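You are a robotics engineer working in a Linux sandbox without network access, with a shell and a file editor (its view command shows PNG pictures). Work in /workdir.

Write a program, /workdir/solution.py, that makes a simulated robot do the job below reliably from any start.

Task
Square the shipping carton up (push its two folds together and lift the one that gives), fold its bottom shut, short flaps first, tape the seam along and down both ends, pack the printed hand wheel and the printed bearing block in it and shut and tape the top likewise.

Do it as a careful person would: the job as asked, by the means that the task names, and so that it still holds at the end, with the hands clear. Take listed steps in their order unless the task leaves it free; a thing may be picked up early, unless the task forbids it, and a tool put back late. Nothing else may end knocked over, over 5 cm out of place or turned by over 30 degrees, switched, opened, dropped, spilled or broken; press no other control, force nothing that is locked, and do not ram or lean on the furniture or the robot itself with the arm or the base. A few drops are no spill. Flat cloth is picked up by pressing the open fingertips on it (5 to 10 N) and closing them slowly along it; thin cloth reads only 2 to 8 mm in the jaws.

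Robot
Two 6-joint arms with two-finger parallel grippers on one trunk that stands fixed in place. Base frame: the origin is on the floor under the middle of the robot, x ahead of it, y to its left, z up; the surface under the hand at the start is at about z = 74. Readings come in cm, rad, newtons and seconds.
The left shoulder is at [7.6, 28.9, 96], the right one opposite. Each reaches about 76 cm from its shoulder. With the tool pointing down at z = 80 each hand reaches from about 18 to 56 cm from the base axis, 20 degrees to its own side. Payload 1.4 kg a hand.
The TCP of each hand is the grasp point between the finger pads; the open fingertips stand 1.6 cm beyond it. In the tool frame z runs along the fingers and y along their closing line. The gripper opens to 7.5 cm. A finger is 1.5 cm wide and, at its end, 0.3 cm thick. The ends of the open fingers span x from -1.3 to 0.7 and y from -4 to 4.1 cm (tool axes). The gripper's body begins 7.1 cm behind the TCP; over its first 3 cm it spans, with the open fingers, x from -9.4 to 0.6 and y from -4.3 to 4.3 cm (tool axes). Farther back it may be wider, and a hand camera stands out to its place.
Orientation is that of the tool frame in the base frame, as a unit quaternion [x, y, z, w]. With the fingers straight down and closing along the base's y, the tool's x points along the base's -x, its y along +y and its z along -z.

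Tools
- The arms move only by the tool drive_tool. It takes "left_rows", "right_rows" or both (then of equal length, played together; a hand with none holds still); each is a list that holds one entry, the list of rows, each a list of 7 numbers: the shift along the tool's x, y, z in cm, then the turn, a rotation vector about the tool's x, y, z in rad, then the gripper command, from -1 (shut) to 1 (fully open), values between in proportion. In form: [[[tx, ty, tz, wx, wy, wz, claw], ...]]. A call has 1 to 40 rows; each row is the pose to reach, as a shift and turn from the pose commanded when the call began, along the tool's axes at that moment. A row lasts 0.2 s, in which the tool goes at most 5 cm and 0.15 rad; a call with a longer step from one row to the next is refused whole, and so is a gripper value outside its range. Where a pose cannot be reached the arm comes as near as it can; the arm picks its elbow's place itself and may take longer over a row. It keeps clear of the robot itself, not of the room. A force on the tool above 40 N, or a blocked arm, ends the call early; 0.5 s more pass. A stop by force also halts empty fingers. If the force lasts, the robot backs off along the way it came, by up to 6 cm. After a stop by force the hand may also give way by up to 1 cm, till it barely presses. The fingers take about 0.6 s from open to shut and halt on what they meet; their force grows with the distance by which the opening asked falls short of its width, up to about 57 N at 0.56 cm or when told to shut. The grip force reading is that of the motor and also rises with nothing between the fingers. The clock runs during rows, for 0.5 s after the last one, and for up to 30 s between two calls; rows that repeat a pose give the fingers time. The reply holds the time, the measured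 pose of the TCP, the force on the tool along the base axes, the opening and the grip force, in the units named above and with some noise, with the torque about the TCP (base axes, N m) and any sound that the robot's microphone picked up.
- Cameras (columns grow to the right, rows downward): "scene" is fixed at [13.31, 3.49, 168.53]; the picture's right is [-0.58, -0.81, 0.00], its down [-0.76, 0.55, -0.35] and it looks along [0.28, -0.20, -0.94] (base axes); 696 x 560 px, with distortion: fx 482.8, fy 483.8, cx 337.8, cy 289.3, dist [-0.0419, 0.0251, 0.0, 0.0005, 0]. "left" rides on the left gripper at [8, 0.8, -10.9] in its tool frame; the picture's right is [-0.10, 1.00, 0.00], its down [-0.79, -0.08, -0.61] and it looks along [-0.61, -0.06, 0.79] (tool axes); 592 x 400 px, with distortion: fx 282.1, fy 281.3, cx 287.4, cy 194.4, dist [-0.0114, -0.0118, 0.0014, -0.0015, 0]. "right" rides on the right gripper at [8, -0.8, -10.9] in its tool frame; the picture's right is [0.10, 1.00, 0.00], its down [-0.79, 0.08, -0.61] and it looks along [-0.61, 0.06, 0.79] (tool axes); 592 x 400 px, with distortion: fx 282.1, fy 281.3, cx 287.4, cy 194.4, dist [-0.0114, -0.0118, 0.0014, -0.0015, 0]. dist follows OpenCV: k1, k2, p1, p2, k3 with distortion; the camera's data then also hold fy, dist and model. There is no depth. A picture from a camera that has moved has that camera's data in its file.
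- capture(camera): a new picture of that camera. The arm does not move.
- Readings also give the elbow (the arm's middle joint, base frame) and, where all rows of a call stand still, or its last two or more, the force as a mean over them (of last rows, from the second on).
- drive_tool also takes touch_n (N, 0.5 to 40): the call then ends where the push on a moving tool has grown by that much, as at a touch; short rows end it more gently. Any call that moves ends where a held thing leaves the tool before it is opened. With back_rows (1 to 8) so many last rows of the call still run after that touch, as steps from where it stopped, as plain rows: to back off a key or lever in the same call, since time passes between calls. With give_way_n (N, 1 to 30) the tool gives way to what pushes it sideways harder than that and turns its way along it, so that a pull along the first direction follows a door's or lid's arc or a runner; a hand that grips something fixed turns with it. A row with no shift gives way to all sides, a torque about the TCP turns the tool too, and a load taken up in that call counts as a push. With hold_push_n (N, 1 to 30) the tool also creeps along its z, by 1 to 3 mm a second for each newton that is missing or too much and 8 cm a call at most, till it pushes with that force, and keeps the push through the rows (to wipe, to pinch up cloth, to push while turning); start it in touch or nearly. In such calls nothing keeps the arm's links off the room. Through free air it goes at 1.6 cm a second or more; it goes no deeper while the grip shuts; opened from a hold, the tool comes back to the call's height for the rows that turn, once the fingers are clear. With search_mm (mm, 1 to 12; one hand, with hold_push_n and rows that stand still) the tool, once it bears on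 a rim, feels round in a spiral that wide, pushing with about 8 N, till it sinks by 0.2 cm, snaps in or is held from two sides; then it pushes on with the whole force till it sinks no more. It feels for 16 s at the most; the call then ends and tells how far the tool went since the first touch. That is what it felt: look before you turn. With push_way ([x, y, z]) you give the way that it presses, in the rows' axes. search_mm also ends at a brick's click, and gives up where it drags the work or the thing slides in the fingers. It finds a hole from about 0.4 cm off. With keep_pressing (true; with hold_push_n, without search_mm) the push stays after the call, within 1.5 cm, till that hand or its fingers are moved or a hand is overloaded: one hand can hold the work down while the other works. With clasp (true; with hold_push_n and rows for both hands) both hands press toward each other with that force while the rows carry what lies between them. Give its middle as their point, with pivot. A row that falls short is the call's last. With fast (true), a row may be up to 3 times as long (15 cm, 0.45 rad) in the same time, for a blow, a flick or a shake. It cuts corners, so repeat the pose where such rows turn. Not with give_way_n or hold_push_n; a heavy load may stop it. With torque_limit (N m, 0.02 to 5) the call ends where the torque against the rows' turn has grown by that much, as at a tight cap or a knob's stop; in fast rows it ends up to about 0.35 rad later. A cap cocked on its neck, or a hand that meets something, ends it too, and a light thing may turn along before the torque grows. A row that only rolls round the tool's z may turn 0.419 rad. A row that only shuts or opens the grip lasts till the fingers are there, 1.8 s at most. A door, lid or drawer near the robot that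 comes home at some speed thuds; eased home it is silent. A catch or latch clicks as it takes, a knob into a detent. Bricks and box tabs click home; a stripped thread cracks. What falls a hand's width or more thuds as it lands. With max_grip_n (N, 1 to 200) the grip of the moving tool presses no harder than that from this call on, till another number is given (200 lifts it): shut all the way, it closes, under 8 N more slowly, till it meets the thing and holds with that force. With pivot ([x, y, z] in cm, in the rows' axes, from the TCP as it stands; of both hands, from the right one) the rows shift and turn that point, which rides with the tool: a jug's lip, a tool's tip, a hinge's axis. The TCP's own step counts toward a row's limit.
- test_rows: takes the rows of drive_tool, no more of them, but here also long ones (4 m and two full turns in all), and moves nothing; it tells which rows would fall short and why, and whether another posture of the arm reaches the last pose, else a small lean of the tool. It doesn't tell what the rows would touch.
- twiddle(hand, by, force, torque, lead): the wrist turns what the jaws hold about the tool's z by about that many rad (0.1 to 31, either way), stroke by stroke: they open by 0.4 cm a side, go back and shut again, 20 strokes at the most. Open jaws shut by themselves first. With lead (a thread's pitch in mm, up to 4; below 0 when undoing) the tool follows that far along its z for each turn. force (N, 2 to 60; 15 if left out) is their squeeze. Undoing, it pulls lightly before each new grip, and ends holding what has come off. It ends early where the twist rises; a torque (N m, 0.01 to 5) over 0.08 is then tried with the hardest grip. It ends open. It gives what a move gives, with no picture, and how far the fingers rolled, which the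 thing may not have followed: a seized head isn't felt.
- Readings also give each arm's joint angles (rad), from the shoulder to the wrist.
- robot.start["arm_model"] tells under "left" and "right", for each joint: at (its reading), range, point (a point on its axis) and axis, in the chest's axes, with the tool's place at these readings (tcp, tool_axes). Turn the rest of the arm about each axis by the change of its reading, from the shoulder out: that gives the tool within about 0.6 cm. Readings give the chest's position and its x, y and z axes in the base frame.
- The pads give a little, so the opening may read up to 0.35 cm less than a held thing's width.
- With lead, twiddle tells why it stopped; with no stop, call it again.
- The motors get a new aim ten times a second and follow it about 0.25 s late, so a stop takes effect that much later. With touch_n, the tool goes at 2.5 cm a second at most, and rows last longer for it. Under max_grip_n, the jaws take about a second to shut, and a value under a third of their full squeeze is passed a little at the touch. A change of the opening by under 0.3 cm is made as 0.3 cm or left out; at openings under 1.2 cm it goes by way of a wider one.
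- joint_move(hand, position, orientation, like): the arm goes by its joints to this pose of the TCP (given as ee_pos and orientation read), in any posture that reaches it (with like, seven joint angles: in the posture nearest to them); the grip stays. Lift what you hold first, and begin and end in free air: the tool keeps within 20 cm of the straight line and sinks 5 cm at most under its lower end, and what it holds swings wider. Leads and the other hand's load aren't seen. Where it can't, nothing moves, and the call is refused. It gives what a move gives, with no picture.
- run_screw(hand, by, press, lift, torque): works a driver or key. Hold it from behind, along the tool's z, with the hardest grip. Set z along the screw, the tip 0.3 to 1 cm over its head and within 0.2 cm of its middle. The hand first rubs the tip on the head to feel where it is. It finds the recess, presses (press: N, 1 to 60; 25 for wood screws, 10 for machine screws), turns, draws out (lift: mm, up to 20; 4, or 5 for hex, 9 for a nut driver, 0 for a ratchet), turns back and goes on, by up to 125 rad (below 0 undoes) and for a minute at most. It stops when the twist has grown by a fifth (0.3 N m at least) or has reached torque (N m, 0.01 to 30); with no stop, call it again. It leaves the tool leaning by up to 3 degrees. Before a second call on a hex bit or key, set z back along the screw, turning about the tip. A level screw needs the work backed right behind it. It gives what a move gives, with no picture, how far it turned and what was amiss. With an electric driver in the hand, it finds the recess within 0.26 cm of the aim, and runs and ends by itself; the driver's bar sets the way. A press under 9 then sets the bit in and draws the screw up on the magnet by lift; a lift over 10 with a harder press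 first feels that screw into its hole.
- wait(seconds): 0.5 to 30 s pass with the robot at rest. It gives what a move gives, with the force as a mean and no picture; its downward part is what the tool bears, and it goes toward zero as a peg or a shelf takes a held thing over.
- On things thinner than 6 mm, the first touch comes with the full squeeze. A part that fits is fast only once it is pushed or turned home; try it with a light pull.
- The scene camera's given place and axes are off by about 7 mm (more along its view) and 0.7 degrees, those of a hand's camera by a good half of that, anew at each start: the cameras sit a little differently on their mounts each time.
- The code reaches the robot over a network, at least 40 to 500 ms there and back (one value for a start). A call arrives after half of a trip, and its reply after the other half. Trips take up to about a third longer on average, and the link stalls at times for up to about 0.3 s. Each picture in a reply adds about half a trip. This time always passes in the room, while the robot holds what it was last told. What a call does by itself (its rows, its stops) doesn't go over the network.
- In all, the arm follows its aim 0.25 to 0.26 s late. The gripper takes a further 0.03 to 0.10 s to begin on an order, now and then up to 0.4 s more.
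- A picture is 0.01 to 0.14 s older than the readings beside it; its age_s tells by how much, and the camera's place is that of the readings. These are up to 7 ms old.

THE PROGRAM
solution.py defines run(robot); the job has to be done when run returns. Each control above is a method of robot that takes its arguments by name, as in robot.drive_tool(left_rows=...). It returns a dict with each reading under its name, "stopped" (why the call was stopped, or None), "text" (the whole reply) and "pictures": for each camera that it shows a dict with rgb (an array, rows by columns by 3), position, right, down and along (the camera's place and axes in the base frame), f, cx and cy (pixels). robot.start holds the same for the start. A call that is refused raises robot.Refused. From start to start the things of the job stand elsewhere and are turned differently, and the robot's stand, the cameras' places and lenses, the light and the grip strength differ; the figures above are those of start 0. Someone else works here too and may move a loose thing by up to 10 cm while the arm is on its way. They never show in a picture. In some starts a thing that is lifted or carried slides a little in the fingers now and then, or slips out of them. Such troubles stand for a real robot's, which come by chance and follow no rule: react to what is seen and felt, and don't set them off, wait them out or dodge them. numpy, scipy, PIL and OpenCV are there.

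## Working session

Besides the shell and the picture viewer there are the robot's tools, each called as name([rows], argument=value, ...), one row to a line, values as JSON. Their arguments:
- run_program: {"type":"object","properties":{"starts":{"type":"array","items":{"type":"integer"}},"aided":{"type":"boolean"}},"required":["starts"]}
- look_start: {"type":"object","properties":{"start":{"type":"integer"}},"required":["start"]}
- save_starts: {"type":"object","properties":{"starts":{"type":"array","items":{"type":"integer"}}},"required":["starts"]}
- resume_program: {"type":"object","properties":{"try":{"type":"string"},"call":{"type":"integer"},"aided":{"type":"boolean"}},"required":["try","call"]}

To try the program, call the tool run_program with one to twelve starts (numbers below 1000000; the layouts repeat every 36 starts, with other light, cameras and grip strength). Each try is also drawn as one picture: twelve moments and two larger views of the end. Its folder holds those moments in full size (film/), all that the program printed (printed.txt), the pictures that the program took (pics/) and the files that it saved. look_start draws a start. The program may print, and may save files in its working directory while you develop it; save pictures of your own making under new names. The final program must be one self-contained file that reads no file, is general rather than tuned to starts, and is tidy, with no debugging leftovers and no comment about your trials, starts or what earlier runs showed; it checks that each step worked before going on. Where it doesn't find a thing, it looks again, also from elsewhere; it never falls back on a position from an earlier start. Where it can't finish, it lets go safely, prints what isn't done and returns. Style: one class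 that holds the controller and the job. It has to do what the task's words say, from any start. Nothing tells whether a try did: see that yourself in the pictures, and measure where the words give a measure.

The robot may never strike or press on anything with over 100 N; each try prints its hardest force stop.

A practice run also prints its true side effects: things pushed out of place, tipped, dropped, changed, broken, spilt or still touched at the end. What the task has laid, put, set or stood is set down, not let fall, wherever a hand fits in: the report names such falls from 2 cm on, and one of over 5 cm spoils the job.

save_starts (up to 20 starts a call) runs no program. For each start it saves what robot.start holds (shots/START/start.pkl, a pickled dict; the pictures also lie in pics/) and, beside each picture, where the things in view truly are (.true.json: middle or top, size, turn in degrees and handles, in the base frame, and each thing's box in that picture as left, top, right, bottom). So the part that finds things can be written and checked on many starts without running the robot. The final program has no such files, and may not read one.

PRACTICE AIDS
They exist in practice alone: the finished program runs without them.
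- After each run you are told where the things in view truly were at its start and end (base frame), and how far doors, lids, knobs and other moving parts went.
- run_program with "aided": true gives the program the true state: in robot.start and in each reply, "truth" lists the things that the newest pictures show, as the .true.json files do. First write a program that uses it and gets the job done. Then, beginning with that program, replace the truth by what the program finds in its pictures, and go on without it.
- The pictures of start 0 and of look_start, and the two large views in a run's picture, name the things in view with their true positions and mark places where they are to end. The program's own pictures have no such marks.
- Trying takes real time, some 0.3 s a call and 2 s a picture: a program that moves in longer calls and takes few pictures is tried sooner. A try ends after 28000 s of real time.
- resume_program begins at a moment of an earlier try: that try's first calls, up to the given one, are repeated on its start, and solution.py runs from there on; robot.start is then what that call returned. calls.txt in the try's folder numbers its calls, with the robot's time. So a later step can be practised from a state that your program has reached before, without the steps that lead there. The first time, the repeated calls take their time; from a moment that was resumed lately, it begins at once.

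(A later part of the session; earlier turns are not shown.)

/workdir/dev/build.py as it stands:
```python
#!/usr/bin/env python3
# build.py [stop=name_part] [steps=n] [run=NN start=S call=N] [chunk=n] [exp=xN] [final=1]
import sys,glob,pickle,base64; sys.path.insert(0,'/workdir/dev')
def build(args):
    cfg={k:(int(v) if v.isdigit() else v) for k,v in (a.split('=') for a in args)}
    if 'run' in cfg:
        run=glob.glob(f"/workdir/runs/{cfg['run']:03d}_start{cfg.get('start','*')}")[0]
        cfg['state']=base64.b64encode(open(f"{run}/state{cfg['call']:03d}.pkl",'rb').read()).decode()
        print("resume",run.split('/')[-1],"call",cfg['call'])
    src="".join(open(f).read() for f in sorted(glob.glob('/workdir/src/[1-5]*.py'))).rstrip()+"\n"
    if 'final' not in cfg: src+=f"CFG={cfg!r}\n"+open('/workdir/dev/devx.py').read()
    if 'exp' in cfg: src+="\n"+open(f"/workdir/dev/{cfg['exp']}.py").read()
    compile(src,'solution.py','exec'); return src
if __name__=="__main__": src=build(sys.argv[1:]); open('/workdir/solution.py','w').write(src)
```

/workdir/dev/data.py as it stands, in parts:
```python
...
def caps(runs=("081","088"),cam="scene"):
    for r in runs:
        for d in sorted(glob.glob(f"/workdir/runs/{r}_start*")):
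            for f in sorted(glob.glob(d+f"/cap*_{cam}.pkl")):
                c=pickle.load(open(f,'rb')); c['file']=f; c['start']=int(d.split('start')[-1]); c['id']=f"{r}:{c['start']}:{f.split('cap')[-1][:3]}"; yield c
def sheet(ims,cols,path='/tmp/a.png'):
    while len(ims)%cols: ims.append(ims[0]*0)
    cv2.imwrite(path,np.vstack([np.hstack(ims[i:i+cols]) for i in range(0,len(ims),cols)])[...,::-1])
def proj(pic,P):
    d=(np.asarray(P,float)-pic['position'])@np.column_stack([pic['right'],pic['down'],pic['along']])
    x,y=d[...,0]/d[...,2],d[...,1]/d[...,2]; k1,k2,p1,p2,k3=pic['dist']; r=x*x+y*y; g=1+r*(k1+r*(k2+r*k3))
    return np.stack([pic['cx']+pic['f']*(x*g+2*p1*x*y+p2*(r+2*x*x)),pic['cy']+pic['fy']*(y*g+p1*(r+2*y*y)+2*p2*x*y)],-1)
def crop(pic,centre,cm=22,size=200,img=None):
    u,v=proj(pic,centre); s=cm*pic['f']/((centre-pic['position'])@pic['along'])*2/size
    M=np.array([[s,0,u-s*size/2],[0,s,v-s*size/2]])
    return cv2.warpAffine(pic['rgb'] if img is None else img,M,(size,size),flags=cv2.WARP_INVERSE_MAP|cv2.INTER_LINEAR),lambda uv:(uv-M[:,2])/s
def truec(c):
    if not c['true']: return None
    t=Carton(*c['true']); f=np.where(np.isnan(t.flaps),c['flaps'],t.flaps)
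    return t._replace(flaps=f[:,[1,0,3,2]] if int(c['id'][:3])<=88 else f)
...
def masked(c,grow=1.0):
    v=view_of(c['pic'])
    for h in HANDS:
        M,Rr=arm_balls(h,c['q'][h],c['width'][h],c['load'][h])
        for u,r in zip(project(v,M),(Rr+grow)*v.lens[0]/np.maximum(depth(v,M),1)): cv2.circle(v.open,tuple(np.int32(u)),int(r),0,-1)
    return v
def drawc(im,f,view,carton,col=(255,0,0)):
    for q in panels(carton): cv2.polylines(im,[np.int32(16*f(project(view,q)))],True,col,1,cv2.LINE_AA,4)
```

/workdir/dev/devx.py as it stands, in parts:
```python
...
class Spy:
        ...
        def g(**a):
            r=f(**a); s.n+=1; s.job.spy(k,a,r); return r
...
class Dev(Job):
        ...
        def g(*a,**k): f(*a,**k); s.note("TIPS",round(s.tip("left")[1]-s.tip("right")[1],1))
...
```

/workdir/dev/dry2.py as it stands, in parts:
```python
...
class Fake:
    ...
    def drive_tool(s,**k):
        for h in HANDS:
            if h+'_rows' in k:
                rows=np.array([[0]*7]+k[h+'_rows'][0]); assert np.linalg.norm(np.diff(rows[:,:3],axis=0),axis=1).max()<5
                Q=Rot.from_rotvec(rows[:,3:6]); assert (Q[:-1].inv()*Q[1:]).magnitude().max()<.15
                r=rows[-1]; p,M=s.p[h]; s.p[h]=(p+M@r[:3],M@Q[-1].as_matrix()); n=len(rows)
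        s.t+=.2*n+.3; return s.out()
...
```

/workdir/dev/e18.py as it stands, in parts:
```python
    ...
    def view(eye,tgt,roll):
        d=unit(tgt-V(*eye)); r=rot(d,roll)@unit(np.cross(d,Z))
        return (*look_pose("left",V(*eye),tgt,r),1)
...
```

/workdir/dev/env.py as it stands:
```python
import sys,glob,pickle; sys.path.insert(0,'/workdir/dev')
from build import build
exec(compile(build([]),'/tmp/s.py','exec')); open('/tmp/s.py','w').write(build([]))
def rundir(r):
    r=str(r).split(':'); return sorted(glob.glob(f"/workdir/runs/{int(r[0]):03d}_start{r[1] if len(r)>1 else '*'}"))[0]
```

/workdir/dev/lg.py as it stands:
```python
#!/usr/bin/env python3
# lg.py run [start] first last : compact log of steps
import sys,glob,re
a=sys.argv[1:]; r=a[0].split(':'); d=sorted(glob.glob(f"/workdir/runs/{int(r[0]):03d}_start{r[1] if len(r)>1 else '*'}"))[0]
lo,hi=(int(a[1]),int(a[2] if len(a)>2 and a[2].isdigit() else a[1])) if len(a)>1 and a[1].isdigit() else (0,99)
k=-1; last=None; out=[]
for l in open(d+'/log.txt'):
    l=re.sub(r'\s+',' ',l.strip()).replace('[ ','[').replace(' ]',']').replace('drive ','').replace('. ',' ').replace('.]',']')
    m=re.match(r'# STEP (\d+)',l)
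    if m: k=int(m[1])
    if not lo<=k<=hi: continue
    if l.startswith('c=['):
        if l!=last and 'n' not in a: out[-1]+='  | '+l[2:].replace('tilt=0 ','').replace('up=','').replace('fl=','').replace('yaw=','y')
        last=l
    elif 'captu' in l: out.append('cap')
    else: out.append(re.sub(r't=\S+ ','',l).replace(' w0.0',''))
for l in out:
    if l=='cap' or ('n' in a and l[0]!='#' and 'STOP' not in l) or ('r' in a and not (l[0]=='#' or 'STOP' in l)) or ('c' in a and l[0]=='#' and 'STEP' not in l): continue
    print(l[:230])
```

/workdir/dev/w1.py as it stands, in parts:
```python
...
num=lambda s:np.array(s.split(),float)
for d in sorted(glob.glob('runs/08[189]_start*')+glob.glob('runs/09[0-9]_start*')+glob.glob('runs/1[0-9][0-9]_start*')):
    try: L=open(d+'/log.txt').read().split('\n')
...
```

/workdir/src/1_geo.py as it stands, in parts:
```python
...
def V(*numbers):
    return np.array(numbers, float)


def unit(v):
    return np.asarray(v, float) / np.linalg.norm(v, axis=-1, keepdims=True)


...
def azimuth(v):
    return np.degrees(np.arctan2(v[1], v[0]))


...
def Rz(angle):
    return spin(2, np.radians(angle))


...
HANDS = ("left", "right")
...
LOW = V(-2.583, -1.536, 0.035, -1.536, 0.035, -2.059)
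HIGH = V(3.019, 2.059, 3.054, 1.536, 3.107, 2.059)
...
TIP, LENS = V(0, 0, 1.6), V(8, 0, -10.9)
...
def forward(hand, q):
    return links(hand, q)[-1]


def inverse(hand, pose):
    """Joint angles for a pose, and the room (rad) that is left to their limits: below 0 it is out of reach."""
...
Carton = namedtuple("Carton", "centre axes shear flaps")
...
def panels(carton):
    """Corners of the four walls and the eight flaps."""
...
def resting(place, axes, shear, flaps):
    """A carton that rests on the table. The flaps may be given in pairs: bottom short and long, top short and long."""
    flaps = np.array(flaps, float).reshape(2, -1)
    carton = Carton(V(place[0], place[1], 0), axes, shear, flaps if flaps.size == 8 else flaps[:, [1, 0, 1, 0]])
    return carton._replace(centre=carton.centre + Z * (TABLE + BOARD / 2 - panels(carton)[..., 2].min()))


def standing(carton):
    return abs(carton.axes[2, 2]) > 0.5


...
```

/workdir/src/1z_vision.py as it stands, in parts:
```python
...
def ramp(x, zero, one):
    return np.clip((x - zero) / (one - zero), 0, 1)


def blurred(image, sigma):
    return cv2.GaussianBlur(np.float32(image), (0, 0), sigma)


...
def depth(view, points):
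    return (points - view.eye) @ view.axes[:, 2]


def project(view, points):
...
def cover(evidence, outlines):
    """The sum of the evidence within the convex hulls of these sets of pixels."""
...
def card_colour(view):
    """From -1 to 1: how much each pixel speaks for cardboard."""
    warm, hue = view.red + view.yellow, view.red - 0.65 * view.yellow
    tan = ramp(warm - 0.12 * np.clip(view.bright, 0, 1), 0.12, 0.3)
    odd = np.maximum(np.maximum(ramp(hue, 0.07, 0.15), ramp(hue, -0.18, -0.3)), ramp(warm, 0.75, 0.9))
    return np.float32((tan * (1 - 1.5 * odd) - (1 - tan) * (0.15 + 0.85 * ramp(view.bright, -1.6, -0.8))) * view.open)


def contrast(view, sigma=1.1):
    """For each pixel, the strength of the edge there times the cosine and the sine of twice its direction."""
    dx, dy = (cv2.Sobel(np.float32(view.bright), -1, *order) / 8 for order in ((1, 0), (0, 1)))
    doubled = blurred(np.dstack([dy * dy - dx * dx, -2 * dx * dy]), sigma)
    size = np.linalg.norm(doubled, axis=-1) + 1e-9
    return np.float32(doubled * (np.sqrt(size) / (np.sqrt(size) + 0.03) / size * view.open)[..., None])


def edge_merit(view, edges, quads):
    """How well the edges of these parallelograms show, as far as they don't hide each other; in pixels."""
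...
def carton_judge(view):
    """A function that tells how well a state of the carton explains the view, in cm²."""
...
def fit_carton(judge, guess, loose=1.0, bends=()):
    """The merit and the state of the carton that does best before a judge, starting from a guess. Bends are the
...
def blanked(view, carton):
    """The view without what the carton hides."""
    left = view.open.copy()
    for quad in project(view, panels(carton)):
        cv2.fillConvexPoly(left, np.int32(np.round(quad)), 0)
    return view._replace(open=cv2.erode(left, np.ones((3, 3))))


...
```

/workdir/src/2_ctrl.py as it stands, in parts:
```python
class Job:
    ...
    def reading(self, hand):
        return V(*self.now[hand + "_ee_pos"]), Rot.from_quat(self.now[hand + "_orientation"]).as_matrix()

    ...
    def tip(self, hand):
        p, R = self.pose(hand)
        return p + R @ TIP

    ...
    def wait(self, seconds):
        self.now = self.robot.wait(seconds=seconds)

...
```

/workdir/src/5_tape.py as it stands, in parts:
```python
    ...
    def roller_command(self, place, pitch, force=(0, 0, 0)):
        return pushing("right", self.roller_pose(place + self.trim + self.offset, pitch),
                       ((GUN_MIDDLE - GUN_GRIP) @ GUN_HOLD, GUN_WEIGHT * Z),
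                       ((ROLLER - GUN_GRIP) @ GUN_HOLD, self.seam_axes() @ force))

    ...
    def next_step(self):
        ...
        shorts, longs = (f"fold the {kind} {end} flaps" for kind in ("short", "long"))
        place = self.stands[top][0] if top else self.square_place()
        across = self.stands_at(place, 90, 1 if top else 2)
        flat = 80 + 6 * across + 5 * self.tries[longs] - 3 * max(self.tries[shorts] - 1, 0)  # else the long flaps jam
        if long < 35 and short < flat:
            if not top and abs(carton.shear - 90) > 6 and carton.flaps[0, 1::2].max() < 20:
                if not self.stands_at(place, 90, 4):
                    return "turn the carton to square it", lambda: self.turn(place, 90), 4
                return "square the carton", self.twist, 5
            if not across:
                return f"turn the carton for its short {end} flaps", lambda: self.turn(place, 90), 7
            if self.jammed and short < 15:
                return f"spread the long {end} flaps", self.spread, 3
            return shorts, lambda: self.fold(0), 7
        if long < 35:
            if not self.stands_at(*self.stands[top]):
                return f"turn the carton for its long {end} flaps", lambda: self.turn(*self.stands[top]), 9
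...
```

resume_program(try="100_start125", call=358, aided=true)

```text
start 125: the program ran to its end; ended at 990 s after 3 calls; force stops 0; side effects: post carton back top is still touched; post carton front top is still touched; tape gun is still touched; picture: runs/101_start125/film.png
truly, at the start (base frame, cm): shipping carton middle [44.7, -24.8, 74.2], turned -83.0 degrees; printed hand wheel middle [38.3, 1.7, 75.5], turned 49.0 degrees; shipping carton inside top [40.6, -25.4, 81.8], turned -83.0 degrees; printed bearing block middle [54.2, 0.3, 75.7], turned 75.0 degrees; shipping carton back bottom flap middle [38.1, -40.8, 75.1], turned to 0.0 degrees (shut 90.0, open 0.0); shipping carton back wall middle [46.6, -39.7, 75.1], turned to 178.0 degrees (shut 90.0, open 0.0); shipping carton front bottom flap middle [36.2, -25.9, 74.2], turned to 0.0 degrees (shut 90.0, open 0.0); shipping carton left bottom flap middle [36.2, -22.9, 74.8], turned to 0.0 degrees (shut 90.0, open 0.0); shipping carton back top flap middle [55.2, -38.6, 75.1], turned to 0.0 degrees (shut 90.0, open 0.0); shipping carton left wall middle [44.4, -21.9, 74.8], turned to 2.0 degrees (shut 90.0, open 0.0); red tape gun middle [49.0, -60.4, 76.9], turned 13.0 degrees; shipping carton front top flap middle [53.3, -23.8, 74.2], turned to 0.0 degrees (shut 90.0, open 0.0); shipping carton left top flap middle [52.5, -20.8, 74.8], turned to 0.0 degrees (shut 90.0, open 0.0); stepper driver middle [41.5, -74.0, 75.1], turned 82.0 degrees; stepper driver middle [48.9, -74.0, 75.1], turned -5.0 degrees
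truly, at the end (base frame, cm): shipping carton middle [40.7, -15.3, 79.0], turned 155.0 degrees; shipping carton right top flap middle [37.6, -5.5, 83.1], turned to 94.9 degrees (shut 90.0, open 0.0); shipping carton back top flap middle [45.5, -4.8, 83.8], turned to 89.8 degrees (shut 90.0, open 0.0); shipping carton front top flap middle [42.3, -11.9, 83.8], turned to 90.7 degrees (shut 90.0, open 0.0); shipping carton right wall middle [34.2, -3.9, 79.0], turned to 89.7 degrees (shut 90.0, open 0.0); red tape gun middle [59.8, -15.8, 94.2], turned 76.0 degrees; shipping carton back wall middle [47.1, -1.4, 79.0], turned to 90.3 degrees (shut 90.0, open 0.0); shipping carton back bottom flap middle [45.5, -4.8, 74.2], turned to 90.0 degrees (shut 90.0, open 0.0); carton leaflet middle [75.2, -20.8, 87.3], turned -78.0 degrees
truly, parts that move: shipping carton back bottom flap turns from 90 (shut) to 0 (open) degrees: 0 at the start, -6.2 to 90.4 on the way, 90 at the end; shipping carton back wall turns from 90 (shut) to 0 (open) degrees: 178 at the start, 46.6 to 178 on the way, 90.3 at the end; shipping carton front bottom flap turns from 90 (shut) to 0 (open) degrees: 0 at the start, -2.5 to 90.8 on the way, 90 at the end; shipping carton left bottom flap turns from 90 (shut) to 0 (open) degrees: 0 at the start, 0 to 159.2 on the way, 89.7 at the end; shipping carton back top flap turns from 90 (shut) to 0 (open) degrees: 0 at the start, -0.6 to 90.4 on the way, 89.8 at the end; shipping carton left wall turns from 90 (shut) to 0 (open) degrees: 2 at the start, 2 to 133.4 on the way, 89.7 at the end; shipping carton front top flap turns from 90 (shut) to 0 (open) degrees: 0 at the start, -0.2 to 90.7 on the way, 90.7 at the end; shipping carton left top flap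 turns from 90 (shut) to 0 (open) degrees: 0 at the start, -8.3 to 157.3 on the way, 95.6 at the end
{'name': 'red tape gun', 'centre': [59.8, -15.8, 94.2], 'size': [30.7, 12.5, 5.8], 'yaw': 76.0, 'tilt': 100, 'foot_top_z': [78.4, 110.0], 'handles': [[57.8, -16.6, 103.5]]}
w [ 9.6  2.5 -2.9] roller [12.2  2.4 -3.6] axes [[-0.02, 1.0, -0.03], [0.17, -0.02, -0.98], [-0.98, -0.03, -0.17]] yaw -24.63380536161256 -24.858614907040305
```

```bash
cd /workdir && python3 dev/lg.py 100:101 19 20 | cut -c1-170 | grep -v 'ROLL\|^\[[0-9]*\] r[2-8] ' | head -30; cat > dev/e22.py <<'E'
exec(open('/workdir/dev/data.py').read())
class R: 
    start=pickle.load(open('/workdir/shots/0/start.pkl','rb'))
j=Job(R); 
for yaw in (-9,-13,-20):
    j.carton=resting((45.3,-0.2),Rz(yaw),90,(90,90,90,90))
    for pl,f in (((-12.9,0,-2.6),(0,0,0)),((-12.9,0,-2.6),(4.2,0,-.5)),((-12.9,0,-5.2),(4.2,0,-.5)),((-12.9,1,-6.2),(4.2,0,-.5)),((-12.9,-1,-6.2),(4.2,0,-.5))):
        q,room=inverse('right',j.roller_command(V(*pl),36,V(*f))); print(yaw,pl,f,np.round(q,2).tolist(),round(room,2))
print(LOW.tolist(),HIGH.tolist())
E
python3 dev/e22.py
cat > dev/x5.py <<'E'
def run(robot):
    s=Dev(robot); s.aim={h:s.reading(h) for h in HANDS}
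    def p(t): print(t,{h:(V(*s.now[h+"_ee_pos"]),V(*s.now[h+"_wrist_force"])) for h in HANDS},s.now["stopped"])
    p("start"); s.wait(1); p("wait")
    s.now=s.robot.drive_tool(left_rows=[[[0,0,0,0,0,0,0.33]]*3]); p("left still")
    s.now=s.robot.drive_tool(right_rows=[[[0,0,min(k*1.5,25),0,0,0,-1] for k in range(1,30)]]); p("right down")
    s.wait(1); p("wait")
    s.now=s.robot.drive_tool(left_rows=[[[0,0,0,0,0,0,0.33]]*3]); p("left still")
E
python3 dev/build.py run=100 start=125 call=324 exp=x5
```

```text
# STEP 19 tape the top call 395
# CLOSE gun [40 -36.9 76.9] 45 [0 0.1 0]
[401] l14 [42 1 92.9] F[-1.9 1.6 -0.2] w7.51  | [45.5 -0.3 79] +t y172 sh=90 - - 90 -|91 97 91 97
[402] joint JOINT [41.8 0.7 92.6][41.8 0.6 92.5]
[404] l16 [39.8 2.3 84.7] F[-8.9 3.6 36.3] w5.1  | [45.7 -0.2 79] +t y171 sh=90 - - 90 -|91 97 91 97
[405] r40 [53.9 -14.2 109] F[-5.8 0.1 -7.4] w2.17
[406] r10 [53.5 -7.3 114] F[-2 -0.3 -6.2] w2.17
[408] r9 [52.8 -8.1 106.6] F[1.6 0.7 -2.6] w2.17
# FEEL [0 0 1.2]
# T19 tape the top @414: the gun does not meet the carton tape>feel_for_carton>feel
# LOOSE
[415] wait t=1077.5
[416] r11 [53.6 -2.3 116.3] F[-2.7 -0.4 -5.8] w2.17
[417] l5 [39.9 2.3 84.7] F[-7.1 3.7 33.6] w4.15
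[418] l8 [37.3 4.2 89.9] F[0 0.4 -0.6] w3.97  | [43.5 1.4 79] +t y170 sh=90 - - 90 -|91 97 91 97
[419] l14 [29.3 48.7 99.3] F[-0.5 -0.2 -1.4] w3.97
[420] r40 [46.2 -38.4 87.7] F[2.1 -1.8 -4.7] w2.17
[422] r10 [40 -41.5 77.1] F[-4.2 -4.9 26] w2.2
# SEEN c=[43.4 1.4 79] up=+t yaw=170 tilsh=89 fl=90 90 90 90|83 95 93 87 mis0.04 ERR [-0.1 0.1] 0 sh-1
# STEP 20 tape the top call 425
# CLOSE gun [41.2 -36.9 76.9] 49 [0.2 0.2 0]
[431] l15 [38.2 3.8 89.6] F[-0.7 1 0] w7.48  | [43.5 1.4 79] +t y170 sh=90 - - 90 -|91 97 91 97
[433] l15 [37.7 3.9 85.8] F[-3 2.4 10.3] w6.41 STOP stopped in row 11 (left hand): the force on the tool passed its limit at 52 N (the readings are from after the stop); 
# T20 tape the top @433: stopped in row 11 (left hand): the force on the tool passed its limit at 52 tape
# LOOSE
[434] wait t=1121.3
[435] l8 [36.2 4.9 92.5] F[-0.1 -0.6 -1.6] w5.02  | [43.5 1.3 79] +t y170 sh=90 - - 90 -|91 97 91 97
[436] l14 [29.7 48.3 97.4] F[-0.2 0 -1.4] w5.02  | [43.5 1.3 79] +t y170 sh=90 - - 90 -|- 97 91 97
[438] r10 [38.8 -42.7 76.7] F[-0.2 0.4 -0.6] w2.2  | [43.6 1.3 79] +t y170 sh=90 - - 90 -|- - 91 97
# SEEN c=[43.3 1.4 79] up=+t yaw=170 tilsh=89 fl=90 90 90 90|80 95 93 87 mis0.03 ERR [-0.3 0.1] 0 sh-1
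-9 (-12.9, 0, -2.6) (0, 0, 0) [1.39, -0.1, 2.9, -1.25, 1.69, -0.99] 0.15
-9 (-12.9, 0, -2.6) (4.2, 0, -0.5) [1.38, -0.1, 2.9, -1.24, 1.77, -1.06] 0.15
-9 (-12.9, 0, -5.2) (4.2, 0, -0.5) [1.38, 0.1, 2.94, -1.47, 1.77, -1.06] 0.07
-9 (-12.9, 1, -6.2) (4.2, 0, -0.5) [1.38, 0.21, 2.9, -1.54, 1.77, -1.06] -0.01
-9 (-12.9, -1, -6.2) (4.2, 0, -0.5) [1.38, 0.16, 2.98, -1.58, 1.77, -1.06] -0.04
-13 (-12.9, 0, -2.6) (0, 0, 0) [1.43, -0.01, 2.81, -1.24, 1.81, -0.98] 0.24
-13 (-12.9, 0, -2.6) (4.2, 0, -0.5) [1.43, -0.0, 2.81, -1.22, 1.89, -1.05] 0.24
-13 (-12.9, 0, -5.2) (4.2, 0, -0.5) [1.43, 0.16, 2.84, -1.42, 1.89, -1.05] 0.11
-13 (-12.9, 1, -6.2) (4.2, 0, -0.5) [1.42, 0.26, 2.81, -1.48, 1.88, -1.05] 0.06
-13 (-12.9, -1, -6.2) (4.2, 0, -0.5) [1.43, 0.21, 2.89, -1.52, 1.89, -1.05] 0.02
-20 (-12.9, 0, -2.6) (0, 0, 0) [1.48, 0.14, 2.64, -1.2, 1.97, -0.96] 0.33
-20 (-12.9, 0, -2.6) (4.2, 0, -0.5) [1.47, 0.14, 2.64, -1.17, 2.05, -1.03] 0.37
-20 (-12.9, 0, -5.2) (4.2, 0, -0.5) [1.47, 0.27, 2.67, -1.32, 2.05, -1.03] 0.21
-20 (-12.9, 1, -6.2) (4.2, 0, -0.5) [1.46, 0.35, 2.63, -1.36, 2.04, -1.03] 0.17
-20 (-12.9, -1, -6.2) (4.2, 0, -0.5) [1.48, 0.3, 2.71, -1.4, 2.06, -1.03] 0.14
[-2.583, -1.536, 0.035, -1.536, 0.035, -2.059] [3.019, 2.059, 3.054, 1.536, 3.107, 2.059]
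resume 100_start125 call 324
```

resume_program(try="100_start125", call=333, aided=true)

```text
start 125: the program ran to its end; ended at 951 s after 5 calls; force stops 1, the hardest at 60 N; side effects: post carton back top is still touched; post carton front top is still touched; tape gun is still touched; picture: runs/102_start125/film.png
truly, at the start (base frame, cm): shipping carton middle [44.7, -24.8, 74.2], turned -83.0 degrees; printed hand wheel middle [38.3, 1.7, 75.5], turned 49.0 degrees; shipping carton inside top [40.6, -25.4, 81.8], turned -83.0 degrees; printed bearing block middle [54.2, 0.3, 75.7], turned 75.0 degrees; shipping carton back bottom flap middle [38.1, -40.8, 75.1], turned to 0.0 degrees (shut 90.0, open 0.0); shipping carton back wall middle [46.6, -39.7, 75.1], turned to 178.0 degrees (shut 90.0, open 0.0); shipping carton front bottom flap middle [36.2, -25.9, 74.2], turned to 0.0 degrees (shut 90.0, open 0.0); shipping carton left bottom flap middle [36.2, -22.9, 74.8], turned to 0.0 degrees (shut 90.0, open 0.0); shipping carton back top flap middle [55.2, -38.6, 75.1], turned to 0.0 degrees (shut 90.0, open 0.0); shipping carton left wall middle [44.4, -21.9, 74.8], turned to 2.0 degrees (shut 90.0, open 0.0); red tape gun middle [49.0, -60.4, 76.9], turned 13.0 degrees; shipping carton front top flap middle [53.3, -23.8, 74.2], turned to 0.0 degrees (shut 90.0, open 0.0); shipping carton left top flap middle [52.5, -20.8, 74.8], turned to 0.0 degrees (shut 90.0, open 0.0); stepper driver middle [41.5, -74.0, 75.1], turned 82.0 degrees; stepper driver middle [48.9, -74.0, 75.1], turned -5.0 degrees
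truly, at the end (base frame, cm): shipping carton middle [41.4, -16.1, 79.0], turned 155.0 degrees; printed hand wheel middle [45.8, -6.6, 75.9], turned -70.0 degrees; shipping carton inside top [44.6, -9.2, 74.8], turned 155.0 degrees; printed bearing block middle [46.9, -13.9, 76.4], turned -23.0 degrees; shipping carton right top flap middle [38.4, -6.2, 83.5], turned to 89.4 degrees (shut 90.0, open 0.0); shipping carton back top flap middle [46.2, -5.6, 84.2], turned to 83.5 degrees (shut 90.0, open 0.0); shipping carton front top flap middle [43.0, -12.7, 84.1], turned to 85.6 degrees (shut 90.0, open 0.0); red tape gun middle [45.5, -60.9, 77.3], turned 14.0 degrees; shipping carton right wall middle [34.9, -4.6, 79.0], turned to 89.7 degrees (shut 90.0, open 0.0); stepper driver middle [41.5, -74.0, 75.1], turned 82.0 degrees; shipping carton back wall middle [47.8, -2.1, 79.0], turned to 90.3 degrees (shut 90.0, open 0.0); shipping carton left top flap middle [50.8, -12.0, 83.0], turned to 95.6 degrees (shut 90.0, open 0.0); stepper driver middle [48.9, -74.0, 75.1], turned -5.0 degrees; stepper driver middle [37.7, -79.5, 75.1], turned -90.0 degrees; stepper driver middle [45.2, -79.5, 75.1], turned -98.0 degrees; shipping carton left wall middle [54.3, -13.6, 79.0], turned to 89.7 degrees (shut 90.0, open 0.0)
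truly, parts that move: shipping carton back bottom flap turns from 90 (shut) to 0 (open) degrees: 0 at the start, -6.2 to 90.4 on the way, 90 at the end; shipping carton back wall turns from 90 (shut) to 0 (open) degrees: 178 at the start, 46.6 to 178 on the way, 90.3 at the end; shipping carton front bottom flap turns from 90 (shut) to 0 (open) degrees: 0 at the start, -2.5 to 90.8 on the way, 90.1 at the end; shipping carton left bottom flap turns from 90 (shut) to 0 (open) degrees: 0 at the start, 0 to 159.2 on the way, 89.8 at the end; shipping carton back top flap turns from 90 (shut) to 0 (open) degrees: 0 at the start, -0.6 to 90.4 on the way, 83.5 at the end; shipping carton left wall turns from 90 (shut) to 0 (open) degrees: 2 at the start, 2 to 133.4 on the way, 89.7 at the end; shipping carton front top flap turns from 90 (shut) to 0 (open) degrees: 0 at the start, -0.2 to 90.7 on the way, 85.6 at the end; shipping carton left top flap turns from 90 (shut) to 0 (open) degrees: 0 at the start, -8.3 to 157.3 on the way, 95.6 at the end
start {'left': (array([39.1, -5.6, 84.8]), array([-1.5,  2.4, 23.7])), 'right': (array([ 35.9, -64.3,  83.7]), array([ 1. , -1.3, -4.9]))} None
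wait {'left': (array([39.1, -5.6, 84.8]), array([-2. ,  2.8, 23.3])), 'right': (array([ 35.9, -64.3,  83.7]), array([ 0.4, -1.3, -3.9]))} None
left still {'left': (array([39.1, -5.6, 84.8]), array([-1.9,  1.9, 23.6])), 'right': (array([ 35.9, -64.3,  83.7]), array([ 1.5, -0.8, -4.6]))} None
right down {'left': (array([40.1, -6.8, 86.1]), array([0.3, 0.1, 5. ])), 'right': (array([ 40.1, -63.8,  75.9]), array([-2.5, -1. , 10.8]))} stopped in row 10 (right hand): the force on the tool passed its limit at 60 N (the readings are from after the stop); the commanded pose is now the measured one
wait {'left': (array([40.1, -6.8, 86.1]), array([ 0.3, -0.9,  6.2])), 'right': (array([ 40.1, -63.8,  75.9]), array([-3.9, -0.3, 11.1]))} None
left still {'left': (array([40.1, -6.8, 86.1]), array([ 0.8, -0.6,  4.6])), 'right': (array([ 40.1, -63.8,  75.9]), array([-3.5, -0.8, 11.6]))} None
```

```bash
cd /workdir && for s in 108 197; do grep -n 'STEP\|SEEN' runs/100_start$s/log.txt | sed 's/^[0-9]*: *# //' | cut -c1-150 | tail -16 | head -9; done; cat > dev/e23.py <<'E'
exec(open('/workdir/dev/data.py').read())
ims=[]
for c in caps(("100",)):
    if c['start'] not in (108,197) or 'short' not in c['tag'] or 'fold' not in c['tag']: continue
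    t=truec(c)
    if t is None or t.flaps[int(t.axes[2,2]>0),1::2].min()<60: continue
    v=masked(c); v=v._replace(lens=v.lens+c['lens']); j=carton_judge(v); g=Carton(*c['carton'])
    m,f=fit_carton(j,g,1.3,range(-30,121,6)); up=int(t.axes[2,2]>0)
    print(c['id'],c['tag'],'true',t.flaps[up].round(),'guess',g.flaps[up].round(),'fit',f.flaps[up].round(),round(j(f)))
    for k in (1,3):
        row=[]
        for a in range(-20,111,10):
            fl=f.flaps.copy(); fl[up,k]=a; row.append(round(j(f._replace(flaps=fl))-j(f)))
        print('   ',k,row)
    im,fn=crop(c['pic'],t.centre+3*Z,18,330); im=np.ascontiguousarray(im); ims.append(im.copy()); drawc(im,fn,v,f); ims.append(im)
sheet(ims[:6],6)
E
python3 dev/e23.py
```

```text
SEEN c=[43.9 -2.4 79. ] up=+t yaw=89 tilt=0 sh=90 fl=90 90 90 90|-7 -8 4 95 mis0.07 ERR [-0.9 -0.6] 1 sh1
STEP 21 turn the carton for its short top flaps call 360
SEEN c=[44.1 -1.2 79. ] up=+t yaw=89 tilt=0 sh=90 fl=90 90 90 90|-6 -11 4 93 mis0.08 ERR [-0.8 -0.8] 0 sh1
STEP 22 spread the long top flaps call 370
SEEN c=[43.3 -1.3 79. ] up=+t yaw=84 tilt=0 sh=90 fl=90 90 90 90|-8 -11 2 97 mis0.10 ERR [-0.9 -0.6] 0 sh1
STEP 23 turn the carton for its short top flaps call 375
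SEEN c=[43.7 -0.9 79. ] up=+t yaw=89 tilt=0 sh=89 fl=90 90 90 90|-8 -10 4 97 mis0.09 ERR [-0.9 -0.6] 0 sh0
STEP 24 fold the short top flaps call 385
SEEN c=[43.7 -1.7 79. ] up=+t yaw=88 tilt=0 sh=91 fl=90 90 90 90|-7 -7 3 95 mis0.08 ERR [-0.8 -0.6] 0 sh1
SEEN c=[ 40.4 -13.8  86.6] up=-t yaw=95 tilt=0 sh=89 fl=-3 98 -1 13|0 0 0 0 mis0.03 ERR [-0.8 -1.3] 0 sh1 wheel[-1.4 -1.2] block[-0.6 -1.6]
STEP 15 fold the short bottom flaps call 188
SEEN c=[ 40.5 -15.9  86.6] up=-t yaw=95 tilt=0 sh=89 fl=-3 99 -2 97|0 0 0 0 mis0.03 ERR [-0.9 -1.3] 1 sh2 wheel[-1.4 -1.2] block[-0.6 -1.5]
STEP 16 turn the carton for its long bottom flaps call 205
SEEN c=[40.5 -8.4 86.6] up=-t yaw=153 tilt=0 sh=89 fl=-3 96 3 -1|0 0 0 0 mis0.02 ERR [-0.8 -1.5] 1 sh1 wheel[-1.4 -1.2] block[-0.6 -1.5]
STEP 17 turn the carton for its short bottom flaps call 214
SEEN c=[ 41.8 -14.4  86.6] up=-t yaw=88 tilt=0 sh=88 fl=-3 97 -2 10|0 0 0 0 mis0.04 ERR [-0.9 -1.2] 0 sh0 wheel[-1.4 -1.2] block[-0.7 -1.6]
STEP 18 spread the long bottom flaps call 223
SEEN c=[ 40.7 -13.9  86.6] up=-t yaw=93 tilt=0 sh=88 fl=-5 96 -2 12|0 0 0 0 mis0.03 ERR [-0.8 -1.3] 1 sh0 wheel[-1.4 -1.2] block[-0.7 -1.5]
100:108:099 fold the short bottom flaps true [ 0. 96. -1. 93.] guess [ 2. 90. -2. 90.] fit [ 3. 95. -2. 94.] 807
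    1 [7, 7, 4, 2, -4, -8, -9, -11, -8, -14, -13, -12, -1, -12]
    3 [-14, -15, -5, -5, -32, -34, -32, -24, -7, -20, -12, -3, -14, -16]
100:108:318 fold the short top flaps true [ 0. 80.  1. 90.] guess [ 1. 90.  3. 90.] fit [ 0. -7.  3. 88.] 666
    1 [-1, 0, -1, -5, -11, -17, -22, -29, -25, -32, -20, -36, -35, -39]
    3 [-22, -15, -18, -21, -32, -34, -33, -33, -28, -27, -19, 0, -17, -19]
100:108:345 fold the short top flaps true [-6. 80.  1. 89.] guess [ -6. -13.   3.  88.] fit [ -1. -15.   3.  88.] 421
    1 [-1, -1, 0, -2, -6, -8, -8, -9, -4, -10, -4, -11, -9, -10]
    3 [-2, -12, -11, -12, -16, -18, -16, -18, -17, -17, -15, -3, -7, -9]
100:108:360 fold the short top flaps true [-6. 81.  1. 96.] guess [-6. 90.  3. 90.] fit [-7. -7.  3. 94.] 669
    1 [-3, -1, -3, -4, -5, -12, -19, -25, -19, -24, -14, -28, -28, -27]
    3 [-14, -15, -19, -23, -31, -33, -31, -30, -25, -27, -20, -12, -7, -15]
100:108:387 fold the short top flaps true [-7. 80.  1. 96.] guess [ -8. -10.   4.  97.] fit [ -6. -11.   2.  95.] 398
    1 [0, 0, -2, -3, -5, -6, -6, -7, -2, -8, -3, -7, -7, -8]
    3 [0, -2, -4, -6, -8, -7, -8, -11, -11, -10, -7, -1, -4, -6]
100:108:402 fold the short top flaps true [-7. 81.  1. 96.] guess [-8. 90.  4. 90.] fit [-7. 81.  4. 95.] 654
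    1 [6, 7, 8, 5, 4, -1, -6, -12, -4, -13, 0, -14, -15, -13]
    3 [-18, -23, -26, -22, -31, -33, -30, -30, -26, -30, -25, -9, -6, -16]
100:108:419 fold the short top flaps true [-8. 80.  1. 96.] guess [-9. -8.  4. 96.] fit [ -3. -13.   2.  96.] 407
    1 [-1, 0, -4, -6, -7, -8, -8, -9, -5, -11, -5, -10, -9, -12]
    3 [0, -5, -5, -8, -11, -10, -10, -11, -13, -12, -8, -2, -4, -6]
100:108:434 fold the short top flaps true [-8. 81.  1. 96.] guess [-9. 90.  4. 90.] fit [-9. -6.  4. 97.] 658
    1 [-3, -2, -3, -6, -6, -10, -17, -22, -14, -23, -12, -23, -25, -26]
    3 [-10, -19, -22, -23, -31, -31, -29, -32, -27, -30, -20, -7, -6, -16]
100:197:125 fold the short bottom flaps true [ 0. 95. -1. 94.] guess [ 0. 90.  2. 90.] fit [ 1. 95.  2. 92.] 772
    1 [-56, -56, -57, -55, -52, -45, -36, -25, -5, -16, -14, -12, -1, -11]
    3 [-13, -17, -8, 0, -2, -21, -21, -6, -6, -16, -10, -4, -13, -16]
100:197:150 fold the short bottom flaps true [-3. 95. -5. 93.] guess [-2. 95. -1. 11.] fit [-3. 95.  1. 14.] 575
    1 [-29, -31, -29, -26, -19, -14, -14, -10, 0, -8, -7, -6, -7, -6]
    3 [-9, -10, -6, -1, 0, -11, -13, -7, -7, -11, -9, -5, -12, -12]
100:197:165 fold the short bottom flaps true [-3. 95. -5. 96.] guess [-2. 90. -1. 90.] fit [-3. 96. -2. 96.] 798
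    1 [-61, -63, -58, -55, -51, -43, -33, -22, -6, -17, -15, -14, -3, -12]
    3 [-22, -29, -23, -19, -10, -28, -28, -18, -19, -24, -21, -15, -7, -19]
100:197:190 fold the short bottom flaps true [-4. 95. -6. 96.] guess [-3. 98. -1. 13.] fit [-3. 97. -5. 16.] 599
    1 [-29, -31, -31, -27, -22, -16, -14, -11, 2, -7, -7, -6, -6, -5]
    3 [-9, -11, -11, -2, -6, -10, -13, -13, -7, -11, -12, -12, -4, -11]
100:197:205 fold the short bottom flaps true [-4. 98. -6. 98.] guess [-3. 90. -1. 90.] fit [-3. 99. -2. 97.] 808
    1 [-53, -54, -52, -49, -46, -42, -32, -22, -6, -15, -15, -12, 0, -10]
    3 [-18, -28, -22, -14, -14, -32, -34, -27, -18, -28, -21, -15, 0, -17]
100:197:230 fold the short bottom flaps true [-5. 95. -6. 98.] guess [-5. 96. -2. 12.] fit [-5. 96. -5. 17.] 577
    1 [-32, -31, -29, -27, -20, -15, -14, -11, 0, -7, -7, -7, -7, -6]
    3 [-13, -14, -10, -4, -4, -8, -11, -12, -5, -7, -11, -12, -9, -14]
100:197:245 fold the short bottom flaps true [-5. 96. -6. 98.] guess [-5. 90. -2. 90.] fit [-4. 97. -2. 98.] 801
    1 [-60, -61, -59, -53, -49, -43, -34, -23, -5, -16, -14, -14, -1, -12]
    3 [-22, -29, -24, -13, -11, -27, -30, -29, -17, -27, -21, -17, -3, -18]
```

View /tmp/a.png

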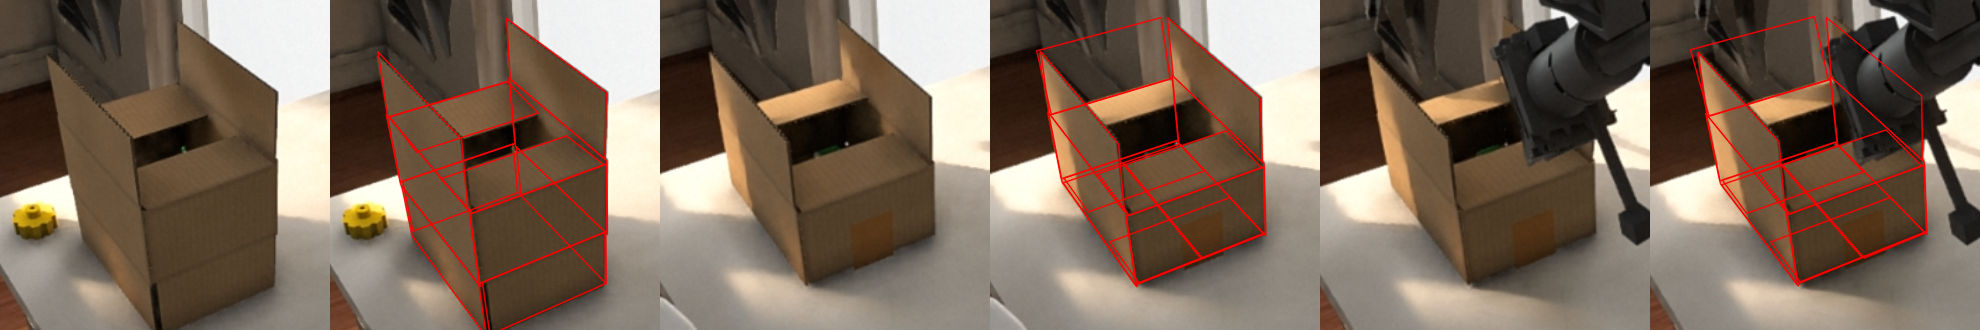

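```bash
cd /workdir && cat > dev/e24.py <<'E'
exec(open('/workdir/dev/data.py').read())
rows=[]
for d in sorted(glob.glob('runs/08[89]_start*')+glob.glob('runs/09[0-9]_start*')+glob.glob('runs/100_start*')):
    try: L=open(d+'/log.txt').read()
    except: continue
    fs=sorted(glob.glob(d+'/cap*_scene.pkl'))
    if not fs or '# PLAN' not in L: continue
    cs=[pickle.load(open(f,'rb')) for f in fs[:5]]
    cal=[c for c in cs if c['tag'].startswith('find') and min(c['width'].values())<.5]
    if len(cal)<2: continue
    c=cal[1]; h=min(c['width'],key=c['width'].get); p,R=forward(h,c['q'][h]); tip=p+R@TIP
    e=np.array([np.array(m.split(),float) for m in re.findall(r'ERR \[(.*?)\]',L)])
    if len(e)<3: continue
    e=np.median(e,0); ray=unit(V(43,-8,79)-c['pic']['position']); hz=unit(ray[:2]); el=np.degrees(np.arcsin(-ray[2]))
    rows.append((el,e@hz,e@V(-hz[1],hz[0]),e[0],e[1]))
    print(d[5:].replace('_start',':'),h[0],tip.round().tolist(),f"el{el:.0f} az{azimuth(ray):.0f} along{e@hz:+.1f} across{e@V(-hz[1],hz[0]):+.1f} xy",e.round(1).tolist())
r=np.array(rows); print(np.polyfit(1/np.tan(np.radians(r[:,0])),r[:,1],1),r[:,1:].mean(0).round(2).tolist(),r[:,1:].std(0).round(2).tolist())
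E
python3 dev/e24.py
```

```text
089:1 r [44.0, -15.0, 80.0] el64 az-39 along-0.6 across-0.1 xy [-0.5, 0.3]
089:27 r [42.0, -18.0, 80.0] el69 az-30 along-0.4 across-0.1 xy [-0.4, 0.1]
089:3 r [45.0, -25.0, 80.0] el71 az-30 along-0.4 across-0.1 xy [-0.4, 0.1]
089:7 r [44.0, -8.0, 81.0] el63 az-49 along-0.0 across+0.4 xy [0.3, 0.3]
090:100 r [48.0, -19.0, 80.0] el73 az-39 along+0.1 across-0.1 xy [0.0, -0.1]
090:101 r [48.0, -10.0, 81.0] el68 az-63 along-0.3 across-0.1 xy [-0.2, 0.2]
090:102 r [50.0, -20.0, 80.0] el74 az-52 along-0.0 across+0.1 xy [0.1, 0.1]
090:103 r [40.0, -12.0, 81.0] el68 az-52 along-0.1 across+0.2 xy [0.1, 0.2]
090:104 r [46.0, -24.0, 80.0] el72 az-22 along-0.2 across-0.2 xy [-0.3, -0.1]
090:106 r [46.0, -20.0, 80.0] el70 az-41 along-0.5 across-0.3 xy [-0.6, 0.1]
090:107 r [47.0, -29.0, 80.0] el74 az-11 along-0.7 across+0.2 xy [-0.7, 0.3]
090:108 l [36.0, -20.0, 80.0] el37 az66 along-1.1 across+0.1 xy [-0.6, -1.0]
090:109 r [41.0, -28.0, 80.0] el70 az-15 along-0.5 across+0.4 xy [-0.4, 0.5]
090:110 r [41.0, -13.0, 81.0] el71 az-20 along-0.2 across-0.4 xy [-0.3, -0.3]
090:111 r [44.0, -30.0, 80.0] el75 az-28 along-0.5 across+0.2 xy [-0.4, 0.4]
100:101 r [48.0, -10.0, 81.0] el68 az-63 along-0.3 across-0.1 xy [-0.2, 0.2]
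100:107 r [47.0, -29.0, 80.0] el74 az-11 along-0.7 across+0.2 xy [-0.7, 0.3]
100:108 l [36.0, -20.0, 80.0] el37 az66 along-0.9 across+0.5 xy [-0.8, -0.6]
100:110 r [41.0, -13.0, 81.0] el71 az-20 along-0.2 across-0.4 xy [-0.3, -0.3]
100:125 r [41.0, -23.0, 80.0] el43 az-35 along-0.3 across+0.0 xy [-0.2, 0.2]
100:146 l [37.0, -10.0, 80.0] el41 az65 along-1.1 across+0.2 xy [-0.6, -0.9]
100:179 l [41.0, -26.0, 80.0] el37 az68 along-1.0 across-0.4 xy [0.0, -1.1]
100:195 l [44.0, -16.0, 80.0] el47 az78 along-1.3 across-0.5 xy [0.2, -1.4]
100:197 r [43.0, -31.0, 81.0] el37 az68 along-1.5 across+0.3 xy [-0.8, -1.3]
[-0.8 -0.1] [-0.53, -0.0, -0.32, -0.16] [0.42, 0.27, 0.31, 0.56]
```

```bash
cd /workdir && cp -r src /tmp/src_100 && cat > dev/e25.py <<'E'
exec(open('/workdir/dev/data.py').read())
def changed(view,back):
    d=np.abs(view.bright-back.bright)+2*np.abs(view.red-back.red)+2*np.abs(view.yellow-back.yellow)
    return 1-ramp(blurred(d,0.8),0.22,0.1)*back.open
def judge2(view,new):
    colour=np.minimum(card_colour(view),np.float32((2*new-1)*view.open)); edges=contrast(view)*cv2.dilate(np.float32(new),np.ones((3,3)))[...,None]
    def judge(carton):
        quads,size=panels(carton),depth(view,carton.centre)/view.lens[0]
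        return size**2*cover(colour,project(view,quads))+1.5*size*edge_merit(view,edges,quads)
    return judge,colour
from collections import defaultdict
by=defaultdict(list)
for c in caps(("090","100")): by[c['id'].rsplit(':',1)[0]].append(c)
res=[];ims=[]
for k,cs in by.items():
    b=[c for c in cs if c['tag'].startswith('find') and c['carton']]
    if not b: continue
    b=b[-1]; back=masked(b); back=blanked(back._replace(lens=back.lens+b['lens']),Carton(*b['carton']))
    rows=[]
    for i,c in enumerate(cs):
        last=i+1==len(cs) or cs[i+1]['k']!=c['k']
        t=truec(c)
        if not last or t is None or not standing(t): continue
        up=int(t.axes[2,2]>0)
        if t.flaps[up,::2].max()>30 or not ('short' in c['tag'] or 'square the' in c['tag'] or 'long' in c['tag']): continue
        v=masked(c); v=v._replace(lens=v.lens+c['lens']); new=changed(v,back); out=[]
        for j in (carton_judge(v),judge2(v,new)[0]):
            f=fit_carton(j,t,0.6)[1]; o=[]
            for q in (1,3):
                def m(a):
                    fl=f.flaps.copy(); fl[up,q]=a; return j(f._replace(flaps=fl))
                lo,hi=max(m(a) for a in range(-30,30,4)),max(m(a) for a in range(42,120,4))
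                o.append((lo-hi)*(1 if t.flaps[up,q]<35 else -1))
            out.append(o)
        for q in (0,1): res.append((t.flaps[up,1+2*q]<35,out[0][q],out[1][q]))
        rows.append(np.min(out,1))
        if c['id'] in('100:108:318','100:197:125','100:195:150') or (k=='090:100' and len(rows)==1):
            for im in (c['pic']['rgb'],np.uint8(127*(card_colour(v)+1).clip(0,2))[...,None].repeat(3,2),np.uint8(127*(judge2(v,new)[1]+1).clip(0,2))[...,None].repeat(3,2)): ims.append(crop(c['pic'],t.centre+3*Z,22,220,im)[0])
    if rows: print(k,np.min(rows,0).round().tolist(),end='; ')
r=np.array(res)
for u in (1,0): print('\nupright' if u else 'folded',(r[:,0]==u).sum(),np.percentile(r[r[:,0]==u,1:],(0,3,10,25,50),axis=0).T.round().tolist())
sheet(ims,9)
E
time python3 dev/e25.py
```

```text
090:100 [2.0, 3.0]; 090:101 [8.0, 8.0]; 090:102 [2.0, 5.0]; 090:103 [5.0, 5.0]; 090:104 [-3.0, -2.0]; 090:106 [-2.0, -2.0]; 090:107 [58.0, 57.0]; 090:108 [-12.0, -10.0]; 090:109 [-5.0, -7.0]; 090:110 [1.0, -0.0]; 090:111 [6.0, 4.0]; 100:101 [7.0, 5.0]; 100:107 [-8.0, -6.0]; 100:108 [-20.0, -1.0]; 100:110 [2.0, 2.0]; 100:125 [-2.0, 1.0]; 100:146 [-9.0, -6.0]; 100:179 [-7.0, -7.0]; 100:195 [-2.0, 0.0]; 100:197 [-13.0, -12.0]; 
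upright 42 [[17.0, 17.0, 22.0, 39.0, 64.0], [17.0, 17.0, 23.0, 38.0, 65.0]]
folded 242 [[-20.0, -12.0, -6.0, 3.0, 10.0], [-12.0, -6.0, 1.0, 5.0, 14.0]]
real	2m7.537s
user	2m5.942s
sys	0m1.504s
```

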